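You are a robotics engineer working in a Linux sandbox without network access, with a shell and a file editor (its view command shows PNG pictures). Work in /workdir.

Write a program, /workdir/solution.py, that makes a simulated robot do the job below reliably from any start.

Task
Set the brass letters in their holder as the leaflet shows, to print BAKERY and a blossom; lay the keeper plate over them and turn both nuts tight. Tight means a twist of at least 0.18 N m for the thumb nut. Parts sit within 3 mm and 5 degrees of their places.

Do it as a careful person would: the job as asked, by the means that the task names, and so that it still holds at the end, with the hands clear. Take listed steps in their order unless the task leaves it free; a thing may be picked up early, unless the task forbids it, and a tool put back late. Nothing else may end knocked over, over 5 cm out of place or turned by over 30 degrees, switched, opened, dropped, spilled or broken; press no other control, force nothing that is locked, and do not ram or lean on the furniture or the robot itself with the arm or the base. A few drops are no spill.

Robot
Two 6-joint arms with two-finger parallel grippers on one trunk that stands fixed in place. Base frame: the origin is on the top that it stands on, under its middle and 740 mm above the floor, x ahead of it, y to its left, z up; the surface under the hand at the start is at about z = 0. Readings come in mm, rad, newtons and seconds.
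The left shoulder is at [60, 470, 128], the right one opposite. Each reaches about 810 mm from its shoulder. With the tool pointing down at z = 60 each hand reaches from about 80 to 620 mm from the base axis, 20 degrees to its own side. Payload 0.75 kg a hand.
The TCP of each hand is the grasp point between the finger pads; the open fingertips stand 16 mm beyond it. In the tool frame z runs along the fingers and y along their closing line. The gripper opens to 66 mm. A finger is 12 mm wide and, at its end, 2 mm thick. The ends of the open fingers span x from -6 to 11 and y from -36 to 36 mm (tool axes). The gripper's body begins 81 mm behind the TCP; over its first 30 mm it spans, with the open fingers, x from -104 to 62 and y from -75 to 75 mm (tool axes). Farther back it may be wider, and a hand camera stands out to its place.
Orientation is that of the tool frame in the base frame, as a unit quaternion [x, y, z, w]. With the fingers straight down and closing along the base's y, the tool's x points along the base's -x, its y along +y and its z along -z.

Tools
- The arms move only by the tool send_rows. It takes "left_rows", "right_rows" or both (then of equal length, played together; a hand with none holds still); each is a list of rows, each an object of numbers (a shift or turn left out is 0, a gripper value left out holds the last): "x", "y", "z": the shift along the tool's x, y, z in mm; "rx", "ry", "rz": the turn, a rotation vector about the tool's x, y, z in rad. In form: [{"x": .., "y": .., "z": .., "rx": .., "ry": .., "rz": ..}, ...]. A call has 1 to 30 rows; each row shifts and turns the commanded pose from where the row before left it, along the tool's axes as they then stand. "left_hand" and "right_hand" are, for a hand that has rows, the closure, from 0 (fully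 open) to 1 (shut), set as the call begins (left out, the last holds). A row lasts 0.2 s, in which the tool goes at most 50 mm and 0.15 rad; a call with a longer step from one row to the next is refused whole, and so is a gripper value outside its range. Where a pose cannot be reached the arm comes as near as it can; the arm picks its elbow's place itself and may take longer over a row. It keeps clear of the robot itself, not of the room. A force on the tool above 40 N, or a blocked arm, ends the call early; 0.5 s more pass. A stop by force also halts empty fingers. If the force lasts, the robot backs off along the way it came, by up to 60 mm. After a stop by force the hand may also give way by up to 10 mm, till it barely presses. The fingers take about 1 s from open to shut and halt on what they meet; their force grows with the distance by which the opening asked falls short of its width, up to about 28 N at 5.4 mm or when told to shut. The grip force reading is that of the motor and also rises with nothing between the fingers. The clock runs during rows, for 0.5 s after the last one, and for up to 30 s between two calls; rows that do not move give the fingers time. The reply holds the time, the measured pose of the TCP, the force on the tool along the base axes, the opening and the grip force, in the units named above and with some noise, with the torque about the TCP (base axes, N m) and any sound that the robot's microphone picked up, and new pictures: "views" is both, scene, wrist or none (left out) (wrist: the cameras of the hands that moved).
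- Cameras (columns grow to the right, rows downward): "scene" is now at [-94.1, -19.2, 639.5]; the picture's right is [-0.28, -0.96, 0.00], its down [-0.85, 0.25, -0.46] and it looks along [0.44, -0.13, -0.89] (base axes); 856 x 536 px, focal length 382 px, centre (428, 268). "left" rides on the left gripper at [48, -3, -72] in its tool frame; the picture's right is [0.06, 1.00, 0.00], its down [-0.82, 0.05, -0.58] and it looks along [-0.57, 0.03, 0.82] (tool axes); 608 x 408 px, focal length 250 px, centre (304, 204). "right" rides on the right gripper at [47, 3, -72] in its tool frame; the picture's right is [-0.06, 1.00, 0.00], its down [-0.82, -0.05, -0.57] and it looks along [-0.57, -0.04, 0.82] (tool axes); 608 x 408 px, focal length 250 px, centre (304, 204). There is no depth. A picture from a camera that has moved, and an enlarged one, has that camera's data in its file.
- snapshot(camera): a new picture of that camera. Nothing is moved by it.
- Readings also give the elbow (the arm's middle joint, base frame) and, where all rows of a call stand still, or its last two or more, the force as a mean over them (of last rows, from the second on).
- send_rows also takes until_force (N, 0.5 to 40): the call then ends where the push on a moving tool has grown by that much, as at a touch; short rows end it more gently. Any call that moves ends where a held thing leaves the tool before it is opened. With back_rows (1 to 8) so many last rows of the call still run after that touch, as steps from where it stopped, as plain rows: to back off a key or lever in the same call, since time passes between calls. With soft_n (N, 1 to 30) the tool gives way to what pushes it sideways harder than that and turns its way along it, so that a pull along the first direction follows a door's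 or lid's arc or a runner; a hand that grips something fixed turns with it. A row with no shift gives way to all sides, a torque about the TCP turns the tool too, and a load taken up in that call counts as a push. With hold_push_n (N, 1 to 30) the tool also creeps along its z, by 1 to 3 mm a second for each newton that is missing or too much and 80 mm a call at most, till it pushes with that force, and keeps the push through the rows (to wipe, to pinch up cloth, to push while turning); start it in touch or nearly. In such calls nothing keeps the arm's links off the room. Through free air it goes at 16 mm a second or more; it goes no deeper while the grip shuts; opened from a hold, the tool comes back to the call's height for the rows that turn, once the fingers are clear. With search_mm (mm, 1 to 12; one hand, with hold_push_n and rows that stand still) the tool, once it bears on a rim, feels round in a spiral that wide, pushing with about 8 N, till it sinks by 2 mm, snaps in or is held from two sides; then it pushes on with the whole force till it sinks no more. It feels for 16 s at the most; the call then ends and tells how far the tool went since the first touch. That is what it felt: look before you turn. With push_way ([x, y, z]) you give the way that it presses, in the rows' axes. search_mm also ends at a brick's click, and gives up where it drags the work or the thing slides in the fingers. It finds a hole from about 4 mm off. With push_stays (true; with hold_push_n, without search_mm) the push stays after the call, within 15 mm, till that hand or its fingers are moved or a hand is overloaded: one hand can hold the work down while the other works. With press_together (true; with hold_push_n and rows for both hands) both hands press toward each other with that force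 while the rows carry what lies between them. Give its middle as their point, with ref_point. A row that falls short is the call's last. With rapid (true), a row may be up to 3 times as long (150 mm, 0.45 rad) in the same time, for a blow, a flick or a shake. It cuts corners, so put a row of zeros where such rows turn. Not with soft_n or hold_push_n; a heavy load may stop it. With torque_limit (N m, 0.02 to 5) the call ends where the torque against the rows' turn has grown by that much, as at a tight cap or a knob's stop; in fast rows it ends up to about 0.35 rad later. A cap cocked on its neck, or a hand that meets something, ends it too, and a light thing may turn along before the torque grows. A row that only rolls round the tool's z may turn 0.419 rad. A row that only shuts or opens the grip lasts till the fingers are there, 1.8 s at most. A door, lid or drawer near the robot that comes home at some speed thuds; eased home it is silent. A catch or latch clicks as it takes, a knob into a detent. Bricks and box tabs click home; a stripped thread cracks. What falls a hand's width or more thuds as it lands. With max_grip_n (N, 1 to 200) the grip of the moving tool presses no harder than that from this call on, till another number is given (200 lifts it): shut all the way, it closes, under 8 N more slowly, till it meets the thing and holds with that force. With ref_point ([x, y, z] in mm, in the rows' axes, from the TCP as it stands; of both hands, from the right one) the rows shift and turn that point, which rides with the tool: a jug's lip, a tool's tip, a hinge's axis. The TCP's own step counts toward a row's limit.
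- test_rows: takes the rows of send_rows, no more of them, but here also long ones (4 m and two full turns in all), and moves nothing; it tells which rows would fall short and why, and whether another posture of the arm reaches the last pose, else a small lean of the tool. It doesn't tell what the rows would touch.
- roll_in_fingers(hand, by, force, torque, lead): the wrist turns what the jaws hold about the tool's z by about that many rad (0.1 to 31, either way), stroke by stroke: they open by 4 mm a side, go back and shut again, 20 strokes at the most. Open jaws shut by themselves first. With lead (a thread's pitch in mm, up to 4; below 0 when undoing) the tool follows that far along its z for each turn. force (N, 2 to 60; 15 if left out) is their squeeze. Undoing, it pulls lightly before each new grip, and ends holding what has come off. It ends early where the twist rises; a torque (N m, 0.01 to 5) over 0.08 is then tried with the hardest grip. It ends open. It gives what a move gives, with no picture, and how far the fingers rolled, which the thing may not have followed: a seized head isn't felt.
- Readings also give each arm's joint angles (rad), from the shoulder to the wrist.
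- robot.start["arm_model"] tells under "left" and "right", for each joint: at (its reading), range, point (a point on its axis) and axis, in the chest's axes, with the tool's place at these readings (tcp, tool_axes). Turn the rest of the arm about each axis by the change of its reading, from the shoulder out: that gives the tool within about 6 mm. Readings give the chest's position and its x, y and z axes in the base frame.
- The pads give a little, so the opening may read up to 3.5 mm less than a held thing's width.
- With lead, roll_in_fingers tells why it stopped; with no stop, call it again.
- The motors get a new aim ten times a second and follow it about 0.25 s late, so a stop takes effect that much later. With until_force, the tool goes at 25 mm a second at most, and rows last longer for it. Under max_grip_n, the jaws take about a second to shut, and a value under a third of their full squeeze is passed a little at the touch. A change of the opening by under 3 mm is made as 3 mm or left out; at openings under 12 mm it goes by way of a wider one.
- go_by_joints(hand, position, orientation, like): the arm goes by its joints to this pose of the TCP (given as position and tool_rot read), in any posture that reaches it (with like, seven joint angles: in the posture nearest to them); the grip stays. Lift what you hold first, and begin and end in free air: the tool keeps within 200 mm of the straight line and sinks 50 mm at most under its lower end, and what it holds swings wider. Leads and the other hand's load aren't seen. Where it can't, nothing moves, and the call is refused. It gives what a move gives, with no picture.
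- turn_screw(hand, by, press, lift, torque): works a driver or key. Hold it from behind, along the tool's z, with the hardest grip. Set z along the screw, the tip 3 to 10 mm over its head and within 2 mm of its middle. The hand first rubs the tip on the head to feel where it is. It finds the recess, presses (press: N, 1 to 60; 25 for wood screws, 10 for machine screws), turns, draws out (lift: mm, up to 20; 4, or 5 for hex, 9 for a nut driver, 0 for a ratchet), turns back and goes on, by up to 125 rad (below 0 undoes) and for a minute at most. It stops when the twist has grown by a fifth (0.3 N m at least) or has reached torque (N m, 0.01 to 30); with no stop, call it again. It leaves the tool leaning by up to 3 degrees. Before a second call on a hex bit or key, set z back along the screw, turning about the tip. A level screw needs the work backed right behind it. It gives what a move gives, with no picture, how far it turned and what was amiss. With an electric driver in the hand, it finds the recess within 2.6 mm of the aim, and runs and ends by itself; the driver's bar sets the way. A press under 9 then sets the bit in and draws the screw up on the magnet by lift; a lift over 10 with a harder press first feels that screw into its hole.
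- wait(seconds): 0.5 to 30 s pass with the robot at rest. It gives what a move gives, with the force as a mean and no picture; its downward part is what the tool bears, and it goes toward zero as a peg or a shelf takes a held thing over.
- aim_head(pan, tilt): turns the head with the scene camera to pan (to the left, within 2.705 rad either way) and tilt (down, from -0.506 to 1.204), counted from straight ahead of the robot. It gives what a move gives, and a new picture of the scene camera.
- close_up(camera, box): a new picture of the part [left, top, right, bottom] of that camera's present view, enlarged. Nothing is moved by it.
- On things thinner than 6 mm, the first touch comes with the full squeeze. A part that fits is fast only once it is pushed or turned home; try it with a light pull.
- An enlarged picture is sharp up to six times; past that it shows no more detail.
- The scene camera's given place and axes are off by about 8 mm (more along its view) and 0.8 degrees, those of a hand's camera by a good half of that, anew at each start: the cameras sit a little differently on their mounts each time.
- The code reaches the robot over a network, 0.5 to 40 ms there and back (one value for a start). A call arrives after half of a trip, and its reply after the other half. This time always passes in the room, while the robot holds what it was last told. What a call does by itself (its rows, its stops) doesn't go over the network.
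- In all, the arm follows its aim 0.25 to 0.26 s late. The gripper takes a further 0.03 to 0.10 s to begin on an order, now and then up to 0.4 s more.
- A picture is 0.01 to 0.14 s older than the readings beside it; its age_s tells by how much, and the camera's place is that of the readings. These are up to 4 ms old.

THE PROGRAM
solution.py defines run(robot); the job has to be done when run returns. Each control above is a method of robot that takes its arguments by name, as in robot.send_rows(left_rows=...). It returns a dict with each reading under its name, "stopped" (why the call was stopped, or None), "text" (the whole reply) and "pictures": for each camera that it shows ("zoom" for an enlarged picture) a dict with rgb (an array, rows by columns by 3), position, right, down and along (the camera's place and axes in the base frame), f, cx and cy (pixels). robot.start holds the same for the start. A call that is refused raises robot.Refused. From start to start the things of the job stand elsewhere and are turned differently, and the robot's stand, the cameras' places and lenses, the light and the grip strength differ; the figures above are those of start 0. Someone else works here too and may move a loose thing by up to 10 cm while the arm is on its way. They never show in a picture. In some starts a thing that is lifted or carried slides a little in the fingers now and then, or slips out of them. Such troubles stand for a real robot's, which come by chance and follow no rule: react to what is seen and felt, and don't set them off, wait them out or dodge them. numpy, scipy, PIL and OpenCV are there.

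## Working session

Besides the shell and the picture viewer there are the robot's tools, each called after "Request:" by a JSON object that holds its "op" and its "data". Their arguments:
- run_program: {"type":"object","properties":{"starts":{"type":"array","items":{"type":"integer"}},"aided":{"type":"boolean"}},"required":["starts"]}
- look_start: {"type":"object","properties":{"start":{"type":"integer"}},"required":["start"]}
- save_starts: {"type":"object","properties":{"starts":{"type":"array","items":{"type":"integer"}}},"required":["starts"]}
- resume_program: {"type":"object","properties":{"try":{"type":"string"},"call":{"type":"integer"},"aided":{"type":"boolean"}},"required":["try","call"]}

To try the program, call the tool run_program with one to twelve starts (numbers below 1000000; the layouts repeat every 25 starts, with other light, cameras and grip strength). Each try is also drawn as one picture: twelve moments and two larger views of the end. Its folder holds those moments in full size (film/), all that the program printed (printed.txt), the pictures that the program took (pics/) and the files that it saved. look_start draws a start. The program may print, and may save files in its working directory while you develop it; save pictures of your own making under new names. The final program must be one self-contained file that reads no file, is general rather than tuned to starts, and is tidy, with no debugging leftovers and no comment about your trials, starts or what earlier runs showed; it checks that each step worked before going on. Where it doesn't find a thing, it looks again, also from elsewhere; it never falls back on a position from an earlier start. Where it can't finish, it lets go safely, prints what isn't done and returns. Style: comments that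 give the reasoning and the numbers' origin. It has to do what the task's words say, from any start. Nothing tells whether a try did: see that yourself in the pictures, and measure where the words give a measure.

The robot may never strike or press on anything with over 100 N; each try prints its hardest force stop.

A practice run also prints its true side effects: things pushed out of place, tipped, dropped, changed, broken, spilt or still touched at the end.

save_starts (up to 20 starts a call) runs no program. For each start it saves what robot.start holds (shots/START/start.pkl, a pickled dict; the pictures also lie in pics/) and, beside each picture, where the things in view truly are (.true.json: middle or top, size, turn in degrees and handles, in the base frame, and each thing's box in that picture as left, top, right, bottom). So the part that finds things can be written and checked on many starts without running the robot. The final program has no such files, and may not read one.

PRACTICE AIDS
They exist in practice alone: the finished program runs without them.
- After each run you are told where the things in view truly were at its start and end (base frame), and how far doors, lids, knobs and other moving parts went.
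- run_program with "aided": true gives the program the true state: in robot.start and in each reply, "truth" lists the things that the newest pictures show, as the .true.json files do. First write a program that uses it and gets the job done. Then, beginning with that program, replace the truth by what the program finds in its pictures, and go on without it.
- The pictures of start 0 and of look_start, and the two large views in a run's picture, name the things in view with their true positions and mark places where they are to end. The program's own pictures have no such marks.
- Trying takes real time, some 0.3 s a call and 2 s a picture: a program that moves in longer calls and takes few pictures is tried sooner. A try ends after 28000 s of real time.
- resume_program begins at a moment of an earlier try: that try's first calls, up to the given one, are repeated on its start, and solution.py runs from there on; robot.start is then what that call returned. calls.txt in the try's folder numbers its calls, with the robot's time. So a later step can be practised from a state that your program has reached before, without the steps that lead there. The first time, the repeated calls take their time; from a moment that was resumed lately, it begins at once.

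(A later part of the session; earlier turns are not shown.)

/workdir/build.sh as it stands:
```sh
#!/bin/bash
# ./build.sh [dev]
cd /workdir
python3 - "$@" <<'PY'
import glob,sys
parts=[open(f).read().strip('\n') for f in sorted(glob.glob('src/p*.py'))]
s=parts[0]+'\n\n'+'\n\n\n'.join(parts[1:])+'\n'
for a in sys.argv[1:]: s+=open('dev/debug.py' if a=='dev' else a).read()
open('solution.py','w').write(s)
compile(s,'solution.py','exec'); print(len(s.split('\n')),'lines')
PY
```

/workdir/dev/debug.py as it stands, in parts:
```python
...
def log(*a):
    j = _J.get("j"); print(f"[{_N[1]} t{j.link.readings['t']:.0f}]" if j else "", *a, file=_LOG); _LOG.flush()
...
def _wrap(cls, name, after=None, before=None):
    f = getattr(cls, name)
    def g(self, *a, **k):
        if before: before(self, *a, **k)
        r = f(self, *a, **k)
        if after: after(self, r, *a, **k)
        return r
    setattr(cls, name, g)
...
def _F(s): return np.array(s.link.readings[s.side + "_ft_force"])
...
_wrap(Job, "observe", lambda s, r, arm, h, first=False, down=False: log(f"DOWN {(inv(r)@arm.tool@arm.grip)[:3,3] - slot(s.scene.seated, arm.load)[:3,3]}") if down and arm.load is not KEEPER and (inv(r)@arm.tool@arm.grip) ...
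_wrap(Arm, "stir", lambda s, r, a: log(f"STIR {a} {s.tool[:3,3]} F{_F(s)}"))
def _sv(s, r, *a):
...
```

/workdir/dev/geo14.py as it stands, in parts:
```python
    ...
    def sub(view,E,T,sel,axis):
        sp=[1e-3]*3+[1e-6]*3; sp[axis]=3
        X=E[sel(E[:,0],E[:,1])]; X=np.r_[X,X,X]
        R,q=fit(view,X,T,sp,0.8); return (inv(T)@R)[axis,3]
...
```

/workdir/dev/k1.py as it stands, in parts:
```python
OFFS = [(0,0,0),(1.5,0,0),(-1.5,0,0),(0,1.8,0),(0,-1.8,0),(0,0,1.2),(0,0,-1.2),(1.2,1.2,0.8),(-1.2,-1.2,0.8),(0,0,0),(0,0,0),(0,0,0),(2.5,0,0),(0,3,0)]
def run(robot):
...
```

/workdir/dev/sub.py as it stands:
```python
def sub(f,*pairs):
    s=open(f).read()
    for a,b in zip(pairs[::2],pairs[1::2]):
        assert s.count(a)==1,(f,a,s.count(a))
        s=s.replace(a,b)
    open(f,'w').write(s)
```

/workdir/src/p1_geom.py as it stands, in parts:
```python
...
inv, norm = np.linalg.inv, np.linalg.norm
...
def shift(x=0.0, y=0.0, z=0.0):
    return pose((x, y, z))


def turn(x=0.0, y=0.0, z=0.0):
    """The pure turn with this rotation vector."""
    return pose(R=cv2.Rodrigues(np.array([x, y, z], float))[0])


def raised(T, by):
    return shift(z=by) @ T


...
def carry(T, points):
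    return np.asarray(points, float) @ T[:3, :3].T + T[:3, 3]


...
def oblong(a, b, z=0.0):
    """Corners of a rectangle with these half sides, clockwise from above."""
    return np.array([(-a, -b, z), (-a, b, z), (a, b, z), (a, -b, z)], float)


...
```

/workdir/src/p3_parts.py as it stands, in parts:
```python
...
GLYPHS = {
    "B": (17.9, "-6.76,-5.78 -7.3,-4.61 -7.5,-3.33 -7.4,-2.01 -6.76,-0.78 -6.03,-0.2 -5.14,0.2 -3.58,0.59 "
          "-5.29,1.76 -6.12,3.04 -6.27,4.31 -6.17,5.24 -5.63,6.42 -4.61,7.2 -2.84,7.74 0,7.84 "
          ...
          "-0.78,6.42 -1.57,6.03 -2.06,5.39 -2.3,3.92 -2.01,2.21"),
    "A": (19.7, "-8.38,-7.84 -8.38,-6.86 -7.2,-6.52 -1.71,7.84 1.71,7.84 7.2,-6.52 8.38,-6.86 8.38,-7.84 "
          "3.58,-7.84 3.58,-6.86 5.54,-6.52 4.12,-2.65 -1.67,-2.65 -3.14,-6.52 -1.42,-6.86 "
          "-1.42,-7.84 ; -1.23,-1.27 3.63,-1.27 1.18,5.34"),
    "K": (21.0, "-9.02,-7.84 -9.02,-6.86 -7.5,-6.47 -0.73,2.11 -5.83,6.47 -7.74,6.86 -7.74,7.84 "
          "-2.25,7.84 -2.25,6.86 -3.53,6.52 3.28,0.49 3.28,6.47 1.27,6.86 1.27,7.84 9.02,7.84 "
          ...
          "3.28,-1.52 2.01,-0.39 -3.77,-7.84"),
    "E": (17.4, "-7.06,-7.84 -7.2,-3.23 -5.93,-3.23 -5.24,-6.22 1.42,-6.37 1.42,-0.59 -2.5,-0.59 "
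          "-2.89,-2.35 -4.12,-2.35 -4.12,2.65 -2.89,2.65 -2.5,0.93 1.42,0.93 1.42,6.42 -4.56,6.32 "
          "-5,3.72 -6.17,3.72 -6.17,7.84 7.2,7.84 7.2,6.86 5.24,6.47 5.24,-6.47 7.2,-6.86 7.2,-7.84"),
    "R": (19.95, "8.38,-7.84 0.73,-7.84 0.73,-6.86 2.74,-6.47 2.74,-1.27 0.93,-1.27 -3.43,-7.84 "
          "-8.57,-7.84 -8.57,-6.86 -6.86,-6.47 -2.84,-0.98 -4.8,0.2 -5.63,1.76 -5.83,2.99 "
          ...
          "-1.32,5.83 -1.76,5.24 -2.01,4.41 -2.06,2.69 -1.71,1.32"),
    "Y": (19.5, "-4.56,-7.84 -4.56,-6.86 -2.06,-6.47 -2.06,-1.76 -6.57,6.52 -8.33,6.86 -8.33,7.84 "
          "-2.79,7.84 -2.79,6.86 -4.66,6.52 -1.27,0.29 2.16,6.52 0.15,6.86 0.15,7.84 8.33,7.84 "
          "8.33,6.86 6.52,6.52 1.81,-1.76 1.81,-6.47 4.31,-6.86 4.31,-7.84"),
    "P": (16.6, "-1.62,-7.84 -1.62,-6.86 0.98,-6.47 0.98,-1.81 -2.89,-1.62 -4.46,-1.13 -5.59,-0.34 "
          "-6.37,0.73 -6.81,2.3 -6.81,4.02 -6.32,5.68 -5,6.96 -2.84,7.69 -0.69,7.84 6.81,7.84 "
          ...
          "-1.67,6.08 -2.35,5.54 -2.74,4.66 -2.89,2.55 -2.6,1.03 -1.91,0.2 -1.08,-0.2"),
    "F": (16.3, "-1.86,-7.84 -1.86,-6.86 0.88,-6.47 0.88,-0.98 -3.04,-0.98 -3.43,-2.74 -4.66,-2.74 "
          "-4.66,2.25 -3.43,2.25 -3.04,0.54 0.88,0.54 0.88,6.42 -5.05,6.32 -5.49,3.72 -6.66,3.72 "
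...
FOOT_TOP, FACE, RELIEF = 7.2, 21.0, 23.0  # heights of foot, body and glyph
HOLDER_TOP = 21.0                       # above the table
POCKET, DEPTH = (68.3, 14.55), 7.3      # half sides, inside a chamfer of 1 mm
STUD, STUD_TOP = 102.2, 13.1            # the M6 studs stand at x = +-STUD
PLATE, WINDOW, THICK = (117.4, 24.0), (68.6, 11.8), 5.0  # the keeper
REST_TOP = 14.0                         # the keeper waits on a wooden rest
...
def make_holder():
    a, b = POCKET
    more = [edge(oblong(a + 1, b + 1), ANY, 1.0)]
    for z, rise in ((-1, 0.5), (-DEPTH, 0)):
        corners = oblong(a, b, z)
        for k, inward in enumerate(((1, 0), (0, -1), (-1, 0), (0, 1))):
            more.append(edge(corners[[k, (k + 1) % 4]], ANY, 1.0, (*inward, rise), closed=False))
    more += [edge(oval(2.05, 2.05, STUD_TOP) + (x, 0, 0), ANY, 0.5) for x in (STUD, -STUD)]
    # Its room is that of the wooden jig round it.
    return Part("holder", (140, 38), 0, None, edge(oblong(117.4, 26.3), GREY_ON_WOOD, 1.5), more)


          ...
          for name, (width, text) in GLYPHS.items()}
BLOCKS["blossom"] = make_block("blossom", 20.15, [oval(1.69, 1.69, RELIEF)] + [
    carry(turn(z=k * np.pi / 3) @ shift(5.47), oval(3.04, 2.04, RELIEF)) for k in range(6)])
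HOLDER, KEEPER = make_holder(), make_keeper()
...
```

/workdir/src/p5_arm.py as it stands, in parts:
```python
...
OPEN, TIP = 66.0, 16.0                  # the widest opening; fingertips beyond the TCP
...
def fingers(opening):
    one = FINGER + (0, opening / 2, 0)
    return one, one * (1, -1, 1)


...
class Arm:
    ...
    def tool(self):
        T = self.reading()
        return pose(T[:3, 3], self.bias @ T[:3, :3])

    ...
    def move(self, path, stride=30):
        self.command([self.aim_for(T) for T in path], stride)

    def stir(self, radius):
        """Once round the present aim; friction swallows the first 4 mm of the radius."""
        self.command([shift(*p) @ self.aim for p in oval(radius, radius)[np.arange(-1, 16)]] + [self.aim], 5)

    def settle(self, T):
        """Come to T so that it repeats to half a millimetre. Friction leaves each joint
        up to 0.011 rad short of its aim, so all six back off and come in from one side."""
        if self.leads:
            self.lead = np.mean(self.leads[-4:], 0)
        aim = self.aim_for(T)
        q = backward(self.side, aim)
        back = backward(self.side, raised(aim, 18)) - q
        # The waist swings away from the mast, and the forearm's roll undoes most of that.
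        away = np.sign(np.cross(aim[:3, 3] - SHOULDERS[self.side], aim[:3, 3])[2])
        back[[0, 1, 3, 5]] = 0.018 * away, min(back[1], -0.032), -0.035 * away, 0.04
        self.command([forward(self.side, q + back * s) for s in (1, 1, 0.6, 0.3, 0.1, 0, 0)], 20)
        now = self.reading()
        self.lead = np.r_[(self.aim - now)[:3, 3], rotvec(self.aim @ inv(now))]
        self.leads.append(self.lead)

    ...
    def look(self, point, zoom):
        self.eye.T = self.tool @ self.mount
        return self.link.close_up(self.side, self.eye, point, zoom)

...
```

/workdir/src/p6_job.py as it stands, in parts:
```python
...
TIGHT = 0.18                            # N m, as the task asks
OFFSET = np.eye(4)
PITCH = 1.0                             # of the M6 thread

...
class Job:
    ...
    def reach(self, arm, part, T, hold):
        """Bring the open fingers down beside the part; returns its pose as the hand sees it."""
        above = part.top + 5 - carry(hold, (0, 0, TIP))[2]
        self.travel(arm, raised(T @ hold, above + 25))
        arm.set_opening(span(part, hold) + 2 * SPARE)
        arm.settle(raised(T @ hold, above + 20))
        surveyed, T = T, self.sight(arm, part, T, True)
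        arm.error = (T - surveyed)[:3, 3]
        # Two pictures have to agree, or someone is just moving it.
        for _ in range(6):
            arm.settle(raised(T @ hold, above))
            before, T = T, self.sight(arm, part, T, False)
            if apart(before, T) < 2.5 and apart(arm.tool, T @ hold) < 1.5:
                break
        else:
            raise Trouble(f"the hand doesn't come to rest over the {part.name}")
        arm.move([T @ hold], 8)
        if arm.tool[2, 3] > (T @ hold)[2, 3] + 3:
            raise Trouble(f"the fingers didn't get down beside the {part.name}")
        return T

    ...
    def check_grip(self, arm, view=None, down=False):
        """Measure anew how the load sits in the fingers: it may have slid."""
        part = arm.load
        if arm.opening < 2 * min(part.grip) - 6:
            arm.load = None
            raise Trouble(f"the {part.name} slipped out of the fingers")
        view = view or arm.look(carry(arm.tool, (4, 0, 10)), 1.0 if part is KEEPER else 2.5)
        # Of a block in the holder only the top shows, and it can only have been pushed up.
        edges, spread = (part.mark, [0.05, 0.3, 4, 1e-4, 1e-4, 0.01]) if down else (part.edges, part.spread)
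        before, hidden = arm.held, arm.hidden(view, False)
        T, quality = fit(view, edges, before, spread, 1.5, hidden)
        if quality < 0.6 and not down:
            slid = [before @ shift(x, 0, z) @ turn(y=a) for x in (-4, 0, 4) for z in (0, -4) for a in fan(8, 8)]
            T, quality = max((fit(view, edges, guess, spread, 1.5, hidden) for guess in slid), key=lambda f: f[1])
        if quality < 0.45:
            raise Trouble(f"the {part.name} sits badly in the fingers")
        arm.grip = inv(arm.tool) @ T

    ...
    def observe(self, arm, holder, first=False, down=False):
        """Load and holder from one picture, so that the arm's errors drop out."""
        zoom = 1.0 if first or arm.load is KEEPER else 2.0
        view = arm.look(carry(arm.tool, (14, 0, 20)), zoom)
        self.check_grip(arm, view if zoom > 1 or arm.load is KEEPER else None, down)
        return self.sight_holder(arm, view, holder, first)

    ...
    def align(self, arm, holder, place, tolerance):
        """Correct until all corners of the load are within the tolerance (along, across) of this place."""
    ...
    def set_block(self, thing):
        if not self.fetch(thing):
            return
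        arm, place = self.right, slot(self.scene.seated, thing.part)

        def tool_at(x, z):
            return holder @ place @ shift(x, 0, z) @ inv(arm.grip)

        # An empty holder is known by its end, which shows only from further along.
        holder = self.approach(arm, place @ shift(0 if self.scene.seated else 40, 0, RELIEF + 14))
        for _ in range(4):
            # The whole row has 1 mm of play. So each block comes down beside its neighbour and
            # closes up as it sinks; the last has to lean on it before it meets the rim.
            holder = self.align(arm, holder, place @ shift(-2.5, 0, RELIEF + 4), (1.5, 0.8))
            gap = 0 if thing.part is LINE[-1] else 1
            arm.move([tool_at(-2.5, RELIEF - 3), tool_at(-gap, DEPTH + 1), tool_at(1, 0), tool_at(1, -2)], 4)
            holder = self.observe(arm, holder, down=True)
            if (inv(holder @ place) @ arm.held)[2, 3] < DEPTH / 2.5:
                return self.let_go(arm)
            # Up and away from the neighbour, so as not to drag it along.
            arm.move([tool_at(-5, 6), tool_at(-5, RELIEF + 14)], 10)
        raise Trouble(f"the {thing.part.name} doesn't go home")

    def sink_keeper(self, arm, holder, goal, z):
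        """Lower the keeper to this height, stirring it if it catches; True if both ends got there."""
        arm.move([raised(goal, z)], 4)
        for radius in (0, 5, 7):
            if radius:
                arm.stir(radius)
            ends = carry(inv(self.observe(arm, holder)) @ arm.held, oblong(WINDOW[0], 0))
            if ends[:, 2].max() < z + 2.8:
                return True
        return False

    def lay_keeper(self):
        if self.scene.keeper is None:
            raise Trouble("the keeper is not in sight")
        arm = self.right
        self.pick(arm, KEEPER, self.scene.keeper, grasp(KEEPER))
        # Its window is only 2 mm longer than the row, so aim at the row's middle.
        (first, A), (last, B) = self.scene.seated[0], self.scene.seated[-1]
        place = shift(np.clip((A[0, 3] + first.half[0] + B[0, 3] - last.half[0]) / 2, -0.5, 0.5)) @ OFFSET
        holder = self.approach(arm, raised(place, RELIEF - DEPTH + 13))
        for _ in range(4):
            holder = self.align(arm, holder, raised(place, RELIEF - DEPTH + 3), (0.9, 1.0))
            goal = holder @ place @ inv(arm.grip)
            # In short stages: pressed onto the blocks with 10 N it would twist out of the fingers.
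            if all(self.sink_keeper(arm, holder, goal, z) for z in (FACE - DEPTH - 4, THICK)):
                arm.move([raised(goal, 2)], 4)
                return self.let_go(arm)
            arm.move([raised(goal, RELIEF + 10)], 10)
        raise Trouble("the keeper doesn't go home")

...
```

View /workdir/pics/a.png

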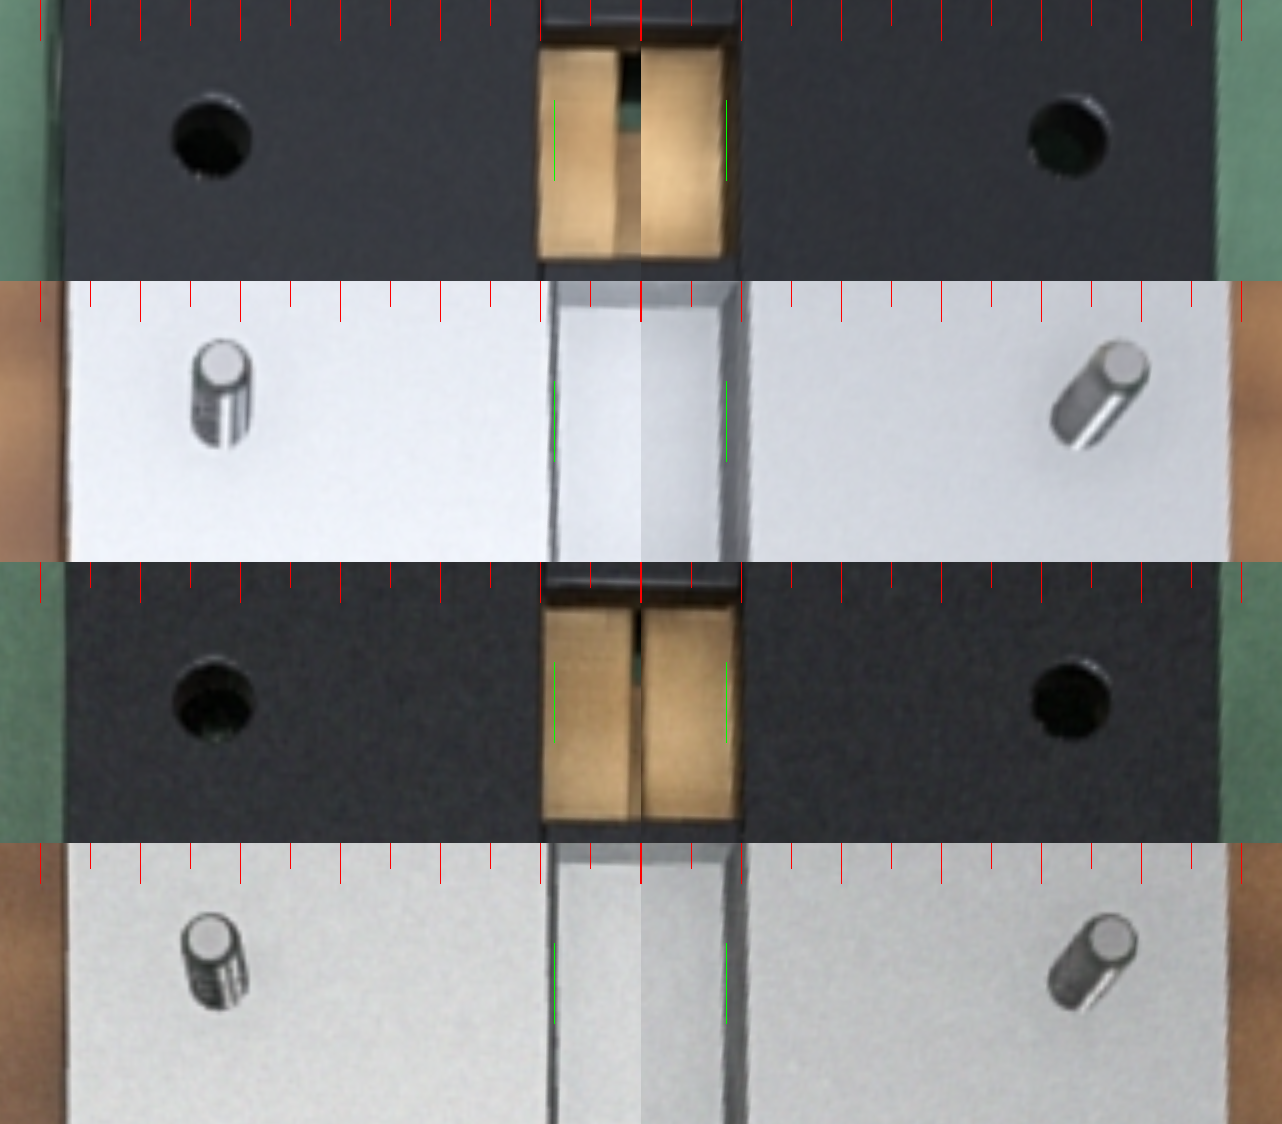

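```bash
cd /workdir; cat > /tmp/e.py <<'EOF'
exec(open('dev/sub.py').read())
sub('src/p3_parts.py','(68.3, 14.55)','(68.95, 14.55)','102.2, 13.1','102.65, 13.1','(117.4, 24.0), (68.6, 11.8)','(117.6, 24.0), (70.0, 11.8)','oblong(117.4, 26.3)','oblong(PLATE[0], 26.2)',
'"B": (17.9,','"B": (18.0,','"A": (19.7,','"A": (19.85,','"K": (21.0,','"K": (21.2,','"E": (17.4,','"E": (17.45,','"R": (19.95,','"R": (20.1,','"Y": (19.5,','"Y": (19.7,','"blossom", 20.15','"blossom", 20.2','"P": (16.6,','"P": (16.7,','"F": (16.3,','"F": (16.4,')
sub('src/p6_job.py','''        # Its window is only 2 mm longer than the row, so aim at the row's middle.
        (first, A), (last, B) = self.scene.seated[0], self.scene.seated[-1]
        place = shift(np.clip((A[0, 3] + first.half[0] + B[0, 3] - last.half[0]) / 2, -0.5, 0.5)) @ OFFSET
''','''        # Its window clears the row by 1.2 mm at the sides and 1.7 mm at the ends: aim at the row itself.
        (first, A), (last, B) = self.scene.seated[0], self.scene.seated[-1]
        slope, y = np.polyfit(*np.array([T[:2, 3] for _, T in self.scene.seated]).T, 1)
        place = shift((A[0, 3] + first.half[0] + B[0, 3] - last.half[0]) / 2, y) @ turn(z=slope) @ OFFSET
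''',"The whole row has 1 mm of play","The whole row has 1.5 mm of play")
EOF
python3 /tmp/e.py; ./build.sh;  for c in 50 114 116 158 200 392 603 648 152 154 150; do grep "^\[$c .*check_grip" runs/019_start0/log.txt | head -1 | sed 's/.*fit\([0-9]*\) .*/\1/'; done | xargs python3 dev/kfit.py; python3 dev/geo14.py
```

```text
1182 lines
24 check_grip [-1.5 -0.2  6.   0.1  0.1  0.4] 0.69 new [-1.4  0.2  7.1  0.1 -0.5  0.6] 0.82
62 check_grip [ 3.7  0.   3.7 -0.   0.4  0.2] 0.7 new [ 4.1  0.4  5.6 -0.  -0.8  0.4] 0.77
64 check_grip [ 5.2  0.1  2.6 -0.1  0.5  0.3] 0.79 new [ 3.   0.4  4.4 -0.1 -0.9  0.5] 0.72
82 check_grip [-2.1  0.2  1.1 -0.1  0.9  0.4] 0.83 new [-2.7  0.6  3.5 -0.1 -0.5  0.6] 0.63
100 check_grip [-3.5  0.1  3.6 -0.4  1.6  0.5] 0.83 new [-3.   0.5  5.9 -0.3  0.4  0.6] 0.8
215 check_grip [-1.9  0.5  4.1  0.1  0.7  0.4] 0.74 new [-1.8  0.9  6.5  0.2 -0.5  0.6] 0.74
345 check_grip [-2.5  0.5  1.3 -0.6  0.3  0.6] 0.83 new [-3.   0.9  3.5 -0.6 -1.   0.8] 0.56
363 check_grip [-2.2  0.4  2.2  0.   2.5  0.8] 0.8 new [-2.4  0.6  5.7  0.   0.5  0.7] 0.77
76 check_grip [-2.7  0.5 10.7 -0.   0.9  0.1] 0.64 new [-2.1  0.5 10.7 -0.   1.   0.2] 0.86
78 check_grip [-3.6  0.5  7.2  0.1  4.   0.2] 0.7 new [-3.7  0.4  7.4  0.1  3.8  0.2] 0.86
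74 check_grip [-1.5  0.4 17.2 -0.1  0.1 -0.1] 0.66 new [-1.   0.5 17.  -0.1  0.3  0. ] 0.76
017_start0 plate 117.6 -0.02 | 017_start0 window 70.0 0.0 | 017_start0 hole 102.72 -0.03 | pw 23.64 0.26 | ww 12.61 0.88 | 
017_start4 plate 117.69 -0.05 | 017_start4 window 70.0 0.0 | 017_start4 hole 102.78 -0.01 | pw 23.76 0.17 | ww 12.51 0.76 | 
017_start15 plate 117.75 -0.06 | 017_start15 window 70.0 0.0 | 017_start15 hole 102.84 -0.02 | pw 23.3 0.61 | ww 12.57 0.87 | 
numpy/_core/fromnumeric.py:3860: RuntimeWarning: Mean of empty slice.
  return _methods._mean(a, axis=axis, dtype=dtype,
numpy/_core/_methods.py:144: RuntimeWarning: invalid value encountered in scalar divide
  ret = ret.dtype.type(ret / rcount)
```

```bash
cd /workdir; cat > /tmp/e.py <<'EOF'
exec(open('dev/sub.py').read())
s=open('src/p6_job.py').read()
a=s.index("    def sink_keeper(self"); b=s.index("    def lay_keeper")
s=s[:a]+'''    def sink_keeper(self, arm, holder, goal):
        """Lower the keeper over the blocks; True if both its ends got past their faces."""
        def ends():
            return carry(inv(self.observe(arm, holder)) @ arm.held, [(WINDOW[0], 0, 0), (-WINDOW[0], 0, 0)])[:, 2]

        # In short stages: pressed onto the blocks with 10 N it would twist out of the fingers.
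        for z in (10, 7, 4):
            arm.move([raised(goal, z)], 4)
            if arm.tool[2, 3] > goal[2, 3] + z + 2.5:
                break
        right, left = ends()
        if abs(right - left) > 4:
            # One end hangs on its block. The other is on its stud, which limits a push lengthwise.
            push = shift(*holder[:3, 0] * 12 * np.sign(right - left))
            arm.move([raised(goal, 4), push @ raised(goal, 4), raised(goal, 4)], 4)
            right, left = ends()
        return max(right, left) < FACE - DEPTH - 3.5

'''+s[b:]
open('src/p6_job.py','w').write(s)
sub('src/p6_job.py','''            # In short stages: pressed onto the blocks with 10 N it would twist out of the fingers.
            if all(self.sink_keeper(arm, holder, goal, z) for z in (FACE - DEPTH - 4, THICK)):
''','''            if self.sink_keeper(arm, holder, goal):
''','''        view = view or arm.look(carry(arm.tool, (4, 0, 10)), 1.0 if part is KEEPER else 2.5)
''','''        if part is KEEPER:
            view = arm.look(carry(arm.tool, (-40, 0, TIP)), 2.0)  # only its far end tells its place lengthwise
        view = view or arm.look(carry(arm.tool, (4, 0, 10)), 2.5)
''','''        zoom = 1.0 if first or arm.load is KEEPER else 2.0
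        view = arm.look(carry(arm.tool, (14, 0, 20)), zoom)
        self.check_grip(arm, view if zoom > 1 or arm.load is KEEPER else None, down)
''','''        view = arm.look(carry(arm.tool, (14, 0, 20)), 1.0 if first else 2.0)
        self.check_grip(arm, None if first else view, down)
''')
s=open('src/p5_arm.py').read()
a=s.index("    def stir(self"); b=s.index("    def settle")
open('src/p5_arm.py','w').write(s[:a]+s[b:])
sub('dev/debug.py','_wrap(Arm, "stir", lambda s, r, a: log(f"STIR {a} {s.tool[:3,3]} F{_F(s)}"))','')
sub('dev/k1.py','OFFS = [(0,0,0),(1.5,0,0),(-1.5,0,0),(0,1.8,0),(0,-1.8,0),(0,0,1.2),(0,0,-1.2),(1.2,1.2,0.8),(-1.2,-1.2,0.8),(0,0,0),(0,0,0),(0,0,0),(2.5,0,0),(0,3,0)]','OFFS = [(0,0,0),(0,0,0),(1.5,0,0),(-1.5,0,0),(0,0.8,0),(0,-0.8,0),(0,0,0.5),(0,0,-.5),(2.5,0,0),(-2.5,0,0)]')
EOF
python3 /tmp/e.py; ./build.sh dev dev/k1.py
```

```text
1277 lines
```

Request:
{"op": "resume_program", "data": {"try": "017_start0", "call": 347}}

```text
start 0: the program ran to its end; ended at 1137 s after 540 calls; force stops 0; side effects: none; picture: runs/021_start0/film.png
truly, at the start (base frame, mm): letter b block middle [324.0, 171.0, 12.0], turned 20.0 degrees; letter a block middle [-9.0, -131.0, 12.0], turned 118.0 degrees; letter k block middle [179.0, 214.0, 12.0], turned -90.0 degrees; letter e block middle [277.0, 20.0, 12.0], turned -103.0 degrees; letter r block middle [223.0, -477.0, 12.0], turned 126.0 degrees; letter y block middle [154.0, 119.0, 12.0], turned -99.0 degrees; blossom block middle [201.0, -341.0, 12.0], turned -2.0 degrees; keeper plate middle [255.0, -193.0, 17.0], turned -91.0 degrees; thumb nut middle [101.0, 333.0, 5.0], turned 2.0 degrees; thumb nut middle [288.0, -357.0, 5.0], turned 45.0 degrees; leaflet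 middle [478.0, -164.0, 133.0], turned -102.0 degrees; keeper rest middle [255.0, -193.0, 7.0], turned -91.0 degrees; type holder middle [160.0, -110.0, 20.0], turned -90.0 degrees; letter p block middle [70.0, 80.0, 12.0], turned -86.0 degrees; letter f block middle [80.0, -380.0, 12.0], turned -85.0 degrees; gold foil reel middle [560.0, -440.0, 50.0], turned 90.0 degrees
truly, at the end (base frame, mm): letter b block middle [159.0, -171.0, 26.0], turned -90.0 degrees; letter a block middle [159.0, -152.0, 26.0], turned -90.0 degrees; letter k block middle [159.0, -131.0, 26.0], turned -90.0 degrees; letter e block middle [159.0, -112.0, 26.0], turned -90.0 degrees; letter r block middle [159.0, -93.0, 26.0], turned -90.0 degrees; letter y block middle [159.0, -73.0, 26.0], turned -90.0 degrees; blossom block middle [159.0, -52.0, 26.0], turned 90.0 degrees; keeper plate middle [255.0, -189.0, 17.0], turned -90.0 degrees; thumb nut middle [101.0, 333.0, 5.0], turned 2.0 degrees; thumb nut middle [288.0, -357.0, 5.0], turned 45.0 degrees; cake slice blank right side middle [218.0, 642.0, 1.0], turned to -0.0 degrees (shut 90.0, open 0.0); letter f block middle [80.0, -380.0, 12.0], turned -85.0 degrees; cake slice blank right ear middle [109.0, 610.0, 1.0], turned to -0.0 degrees (shut 107.0, open 0.0); cake slice blank middle [208.0, 700.0, 1.0], turned -90.0 degrees; silver foil reel middle [540.0, -520.0, 30.0], turned 90.0 degrees; gold foil reel middle [560.0, -440.0, 50.0], turned 90.0 degrees
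truly, parts that move: cake slice blank right side turns from 90 (shut) to 0 (open) degrees: -0 at the start, -0 to -0 on the way, -0 at the end; cake slice blank right ear turns from 107 (shut) to 0 (open) degrees: -0 at the start, -0 to -0 on the way, -0 at the end; cake slice blank heel wall turns from 90 (shut) to 0 (open) degrees: -0 at the start, -0 to -0 on the way, -0 at the end
```

```bash
cd /workdir; python3 - <<'EOF'
import re
L=open('runs/021_start0/log.txt').read().split('\n'); last=''
for l in L:
    x=re.sub(r'\s+',' ',re.sub(r'^\[(\d+) t\d+\]',r'\1',l))
    if 'OFFSET' in x: print(); print(x,end=' ')
    elif 'level' in x and 'load' in x:
        z=float(x.split('load')[1].replace('[',' ').replace(']',' ').split()[2])
        if z>15.5: last=x.split('load')[1]; n=1
    elif 'DOWN' in x: print('hover',last,x,end=';'); last=''
    elif 'TROUBLE' in x or 'NUT' in x: print(x,end=';')
EOF
echo; grep -c "settle" runs/021_start0/log.txt; grep "check_grip" runs/021_start0/log.txt | sed 's/.* q\([0-9.]*\) .*/\1/' | tr '\n' ' '
```

```text
6 NUT OFFSET (0, 0, 0) hover  [ 1. -0.3 17.7] r[-0.2 -0.2 -0. ] 37 DOWN [-0.2 0.2 5.5 0. 0.1 0.5];38 NUT IN;
51 NUT OFFSET (0, 0, 0) hover  [ 0.6 -0.1 19.3] r[ 0.1 -0. 0.1] 81 DOWN [-1.5 -0.2 3.1 -0. -0.1 0.3];82 NUT IN;
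95 NUT OFFSET (1.5, 0, 0) hover  [ 0.9 -0.7 20.4] r[ 0. 0.2 -0. ] 127 DOWN [5.9 0.1 8.5 0. 3.4 1. ];hover  130 DOWN [-0.8 0.2 1.8 -0.1 1.1 0.6];131 NUT IN;
144 NUT OFFSET (-1.5, 0, 0) hover  [-0.9 -0.3 18.8] r[ 0. -0.2 0.1] 171 DOWN [-1.2 -0.2 4. -0.1 -0.3 0.3];172 NUT IN;
185 NUT OFFSET (0, 0.8, 0) hover  [-0.7 0.8 18.8] r[-0.5 0.4 -0.1] 212 DOWN [-0.4 0.5 13.1 -0.2 -0. 0.6];hover  [-0.6 0.8 19.6] r[-0.1 0.9 0.3] 219 DOWN [-1.3 0.5 13.2 0.3 -1. 1. ];hover  [-0.8 0.1 18.4] r[0.1 0.1 0.1] 231 DOWN [6.7 0.3 7.3 0.1 4.1 0.8];hover  234 DOWN [-0.7 0. 1.4 -0.3 0.6 0.6];235 NUT IN;
248 NUT OFFSET (0, -0.8, 0) hover  [ 0.5 -1.3 17.3] r[-0.3 0.1 0.1] 280 DOWN [-0.7 0.1 4.6 0.4 0.4 0.6];281 NUT IN;
294 NUT OFFSET (0, 0, 0.5) hover  [-0.2 -0.2 20. ] r[-0.2 0.2 0.6] 322 DOWN [-1.2 0.3 12.8 0.2 0. 1.1];hover  [ 0.1 -0.8 18.1] r[-0.1 0. 0.6] 335 DOWN [-0.7 0.5 12.9 0.3 0.1 1. ];hover  [ 0.2 -0.2 18.7] r[0.1 0.9 0.5] 342 DOWN [ 0.8 -0.3 13.6 -0.1 1. 1. ];hover  [-0.2 0. 18.7] r[0.1 0.5 0.6] 350 DOWN [-0.2 -0. 12.4 0.1 0.5 0.8];351 TROUBLE the keeper doesn't go home;
362 NUT OFFSET (0, 0, -0.5) hover  [ 0.6 0.4 19.2] r[ 1. -0. -0.5] 385 DOWN [-0.6 -1.6 12.9 0.3 -0.1 0.3];hover  [ 0.6 -0.5 19.2] r[ 0.1 -0. -0.3] 397 DOWN [-1.2 0.4 7.5 0.1 0.5 0.6];398 NUT IN;
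411 NUT OFFSET (2.5, 0, 0) hover  [ 2.7 -0.3 18.5] r[-0.2 0.1 -0. ] 440 DOWN [ 1.5 0.6 13.8 0.1 1. 0.4];hover  [ 1.9 -0.1 19.7] r[0. 0.1 0.1] 459 DOWN [ 1.6 -0.2 13.5 0. 1.1 0.4];hover  [ 2.3 0.4 18.4] r[0.1 0.9 0. ] 466 DOWN [ 2.9 0.4 13.8 -0.2 0.8 0.2];474 TROUBLE the keeper doesn't go home;
484 NUT OFFSET (-2.5, 0, 0) hover  [-2.4 0.2 17.9] r[-0.2 0. 0. ] 515 DOWN [-3.3 0.4 12.6 -0.2 -0.3 0.2];hover  [-3.2 0.2 19.5] r[-0.1 -0.2 -0.2] 530 DOWN [-2.3 0.4 8.2 0. -1. 0.5];531 NUT IN;
83
0.92 0.92 0.92 0.71 0.82 0.89 0.92 0.84 0.87 0.76 0.40 0.91 0.91 0.85 0.87 0.86 0.67 0.66 0.26 0.94 0.89 0.91 0.56 0.27 0.92 0.89 0.89 0.91 0.74 0.92 0.80 0.86 0.91 0.73 0.69 0.26 0.91 0.92 0.85 0.88 0.85 0.58 0.80 0.90 0.88 0.93 0.88 0.79 0.87 0.88 0.81 0.76 0.85 0.78 0.84 0.74 0.91 0.89 0.91 0.80 0.87 0.86 0.61 0.27 0.91 0.91 0.84 0.88 0.82 0.89 0.88 0.82 0.93 0.87 0.75 0.85 0.75 0.89 0.67 0.93 0.95 0.88 0.88 0.84 0.54 0.82 0.80 0.78 0.10 
```

```bash
cd /workdir; cat > dev/drift.py <<'EOF'
import re,sys,glob,numpy as np
np.set_printoptions(precision=2, suppress=True, linewidth=220)
for d in sys.argv[1:]:
  for f in sorted(glob.glob(f'runs/{d}*/log.txt')):
    prev=None; D=[]
    for l in open(f):
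        m=re.match(r'\[\d+ t\d+\] +(settle|move) right \[(.*?)\] err \[(.*?)\] r\[(.*?)\].*F\[(.*?)\]',l)
        if not m: continue
        v=[np.array(g.split(),float) for g in m.groups()[1:]]
        if m[1]=='move' and prev is not None and 3<prev[0][2]-v[0][2]<16 and v[3][2]<3.5: D.append(np.r_[v[1]-prev[1],v[2]-prev[2]])
        prev=v if m[1]=='settle' else None
    D=np.array(D); print(f[5:-8],len(D),D.mean(0),D.std(0))
EOF
python3 dev/drift.py 021 019 017
```

```text
021_start0 27 [ 0.02  0.55 -0.4  -0.04 -0.13  0.31] [0.89 1.05 1.84 0.25 0.31 0.25]
019_start0 24 [ 0.31  0.47 -0.55 -0.01 -0.09  0.19] [0.88 0.93 1.86 0.29 0.18 0.25]
017_start0 3 [-0.37 -0.17  0.57 -0.17 -0.17  0.1 ] [0.53 1.38 2.08 0.09 0.37 0.08]
017_start15 17 [-0.37 -0.28 -0.72 -0.32 -0.13  0.31] [0.74 0.87 2.01 0.33 0.23 0.22]
017_start4 18 [-0.69 -0.54 -0.18 -0.16 -0.12  0.28] [1.39 1.49 2.11 0.53 0.24 0.34]
```

```bash
cd /workdir; cat > /tmp/e.py <<'EOF'
exec(open('dev/sub.py').read())
sub('src/p6_job.py',"OFFSET = np.eye(4)\n","",''' @ turn(z=slope) @ OFFSET
''',''' @ turn(z=slope)
        place = place @ turn(z=-0.007)  # the wrist's roll creeps on by so much while the hand sinks
''','''        for _ in range(4):
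            holder = self.align(arm, holder, raised(place''','''        for _ in range(6):
            holder = self.align(arm, holder, raised(place''')
EOF
python3 /tmp/e.py; ./build.sh dev
```

```text
1258 lines
```

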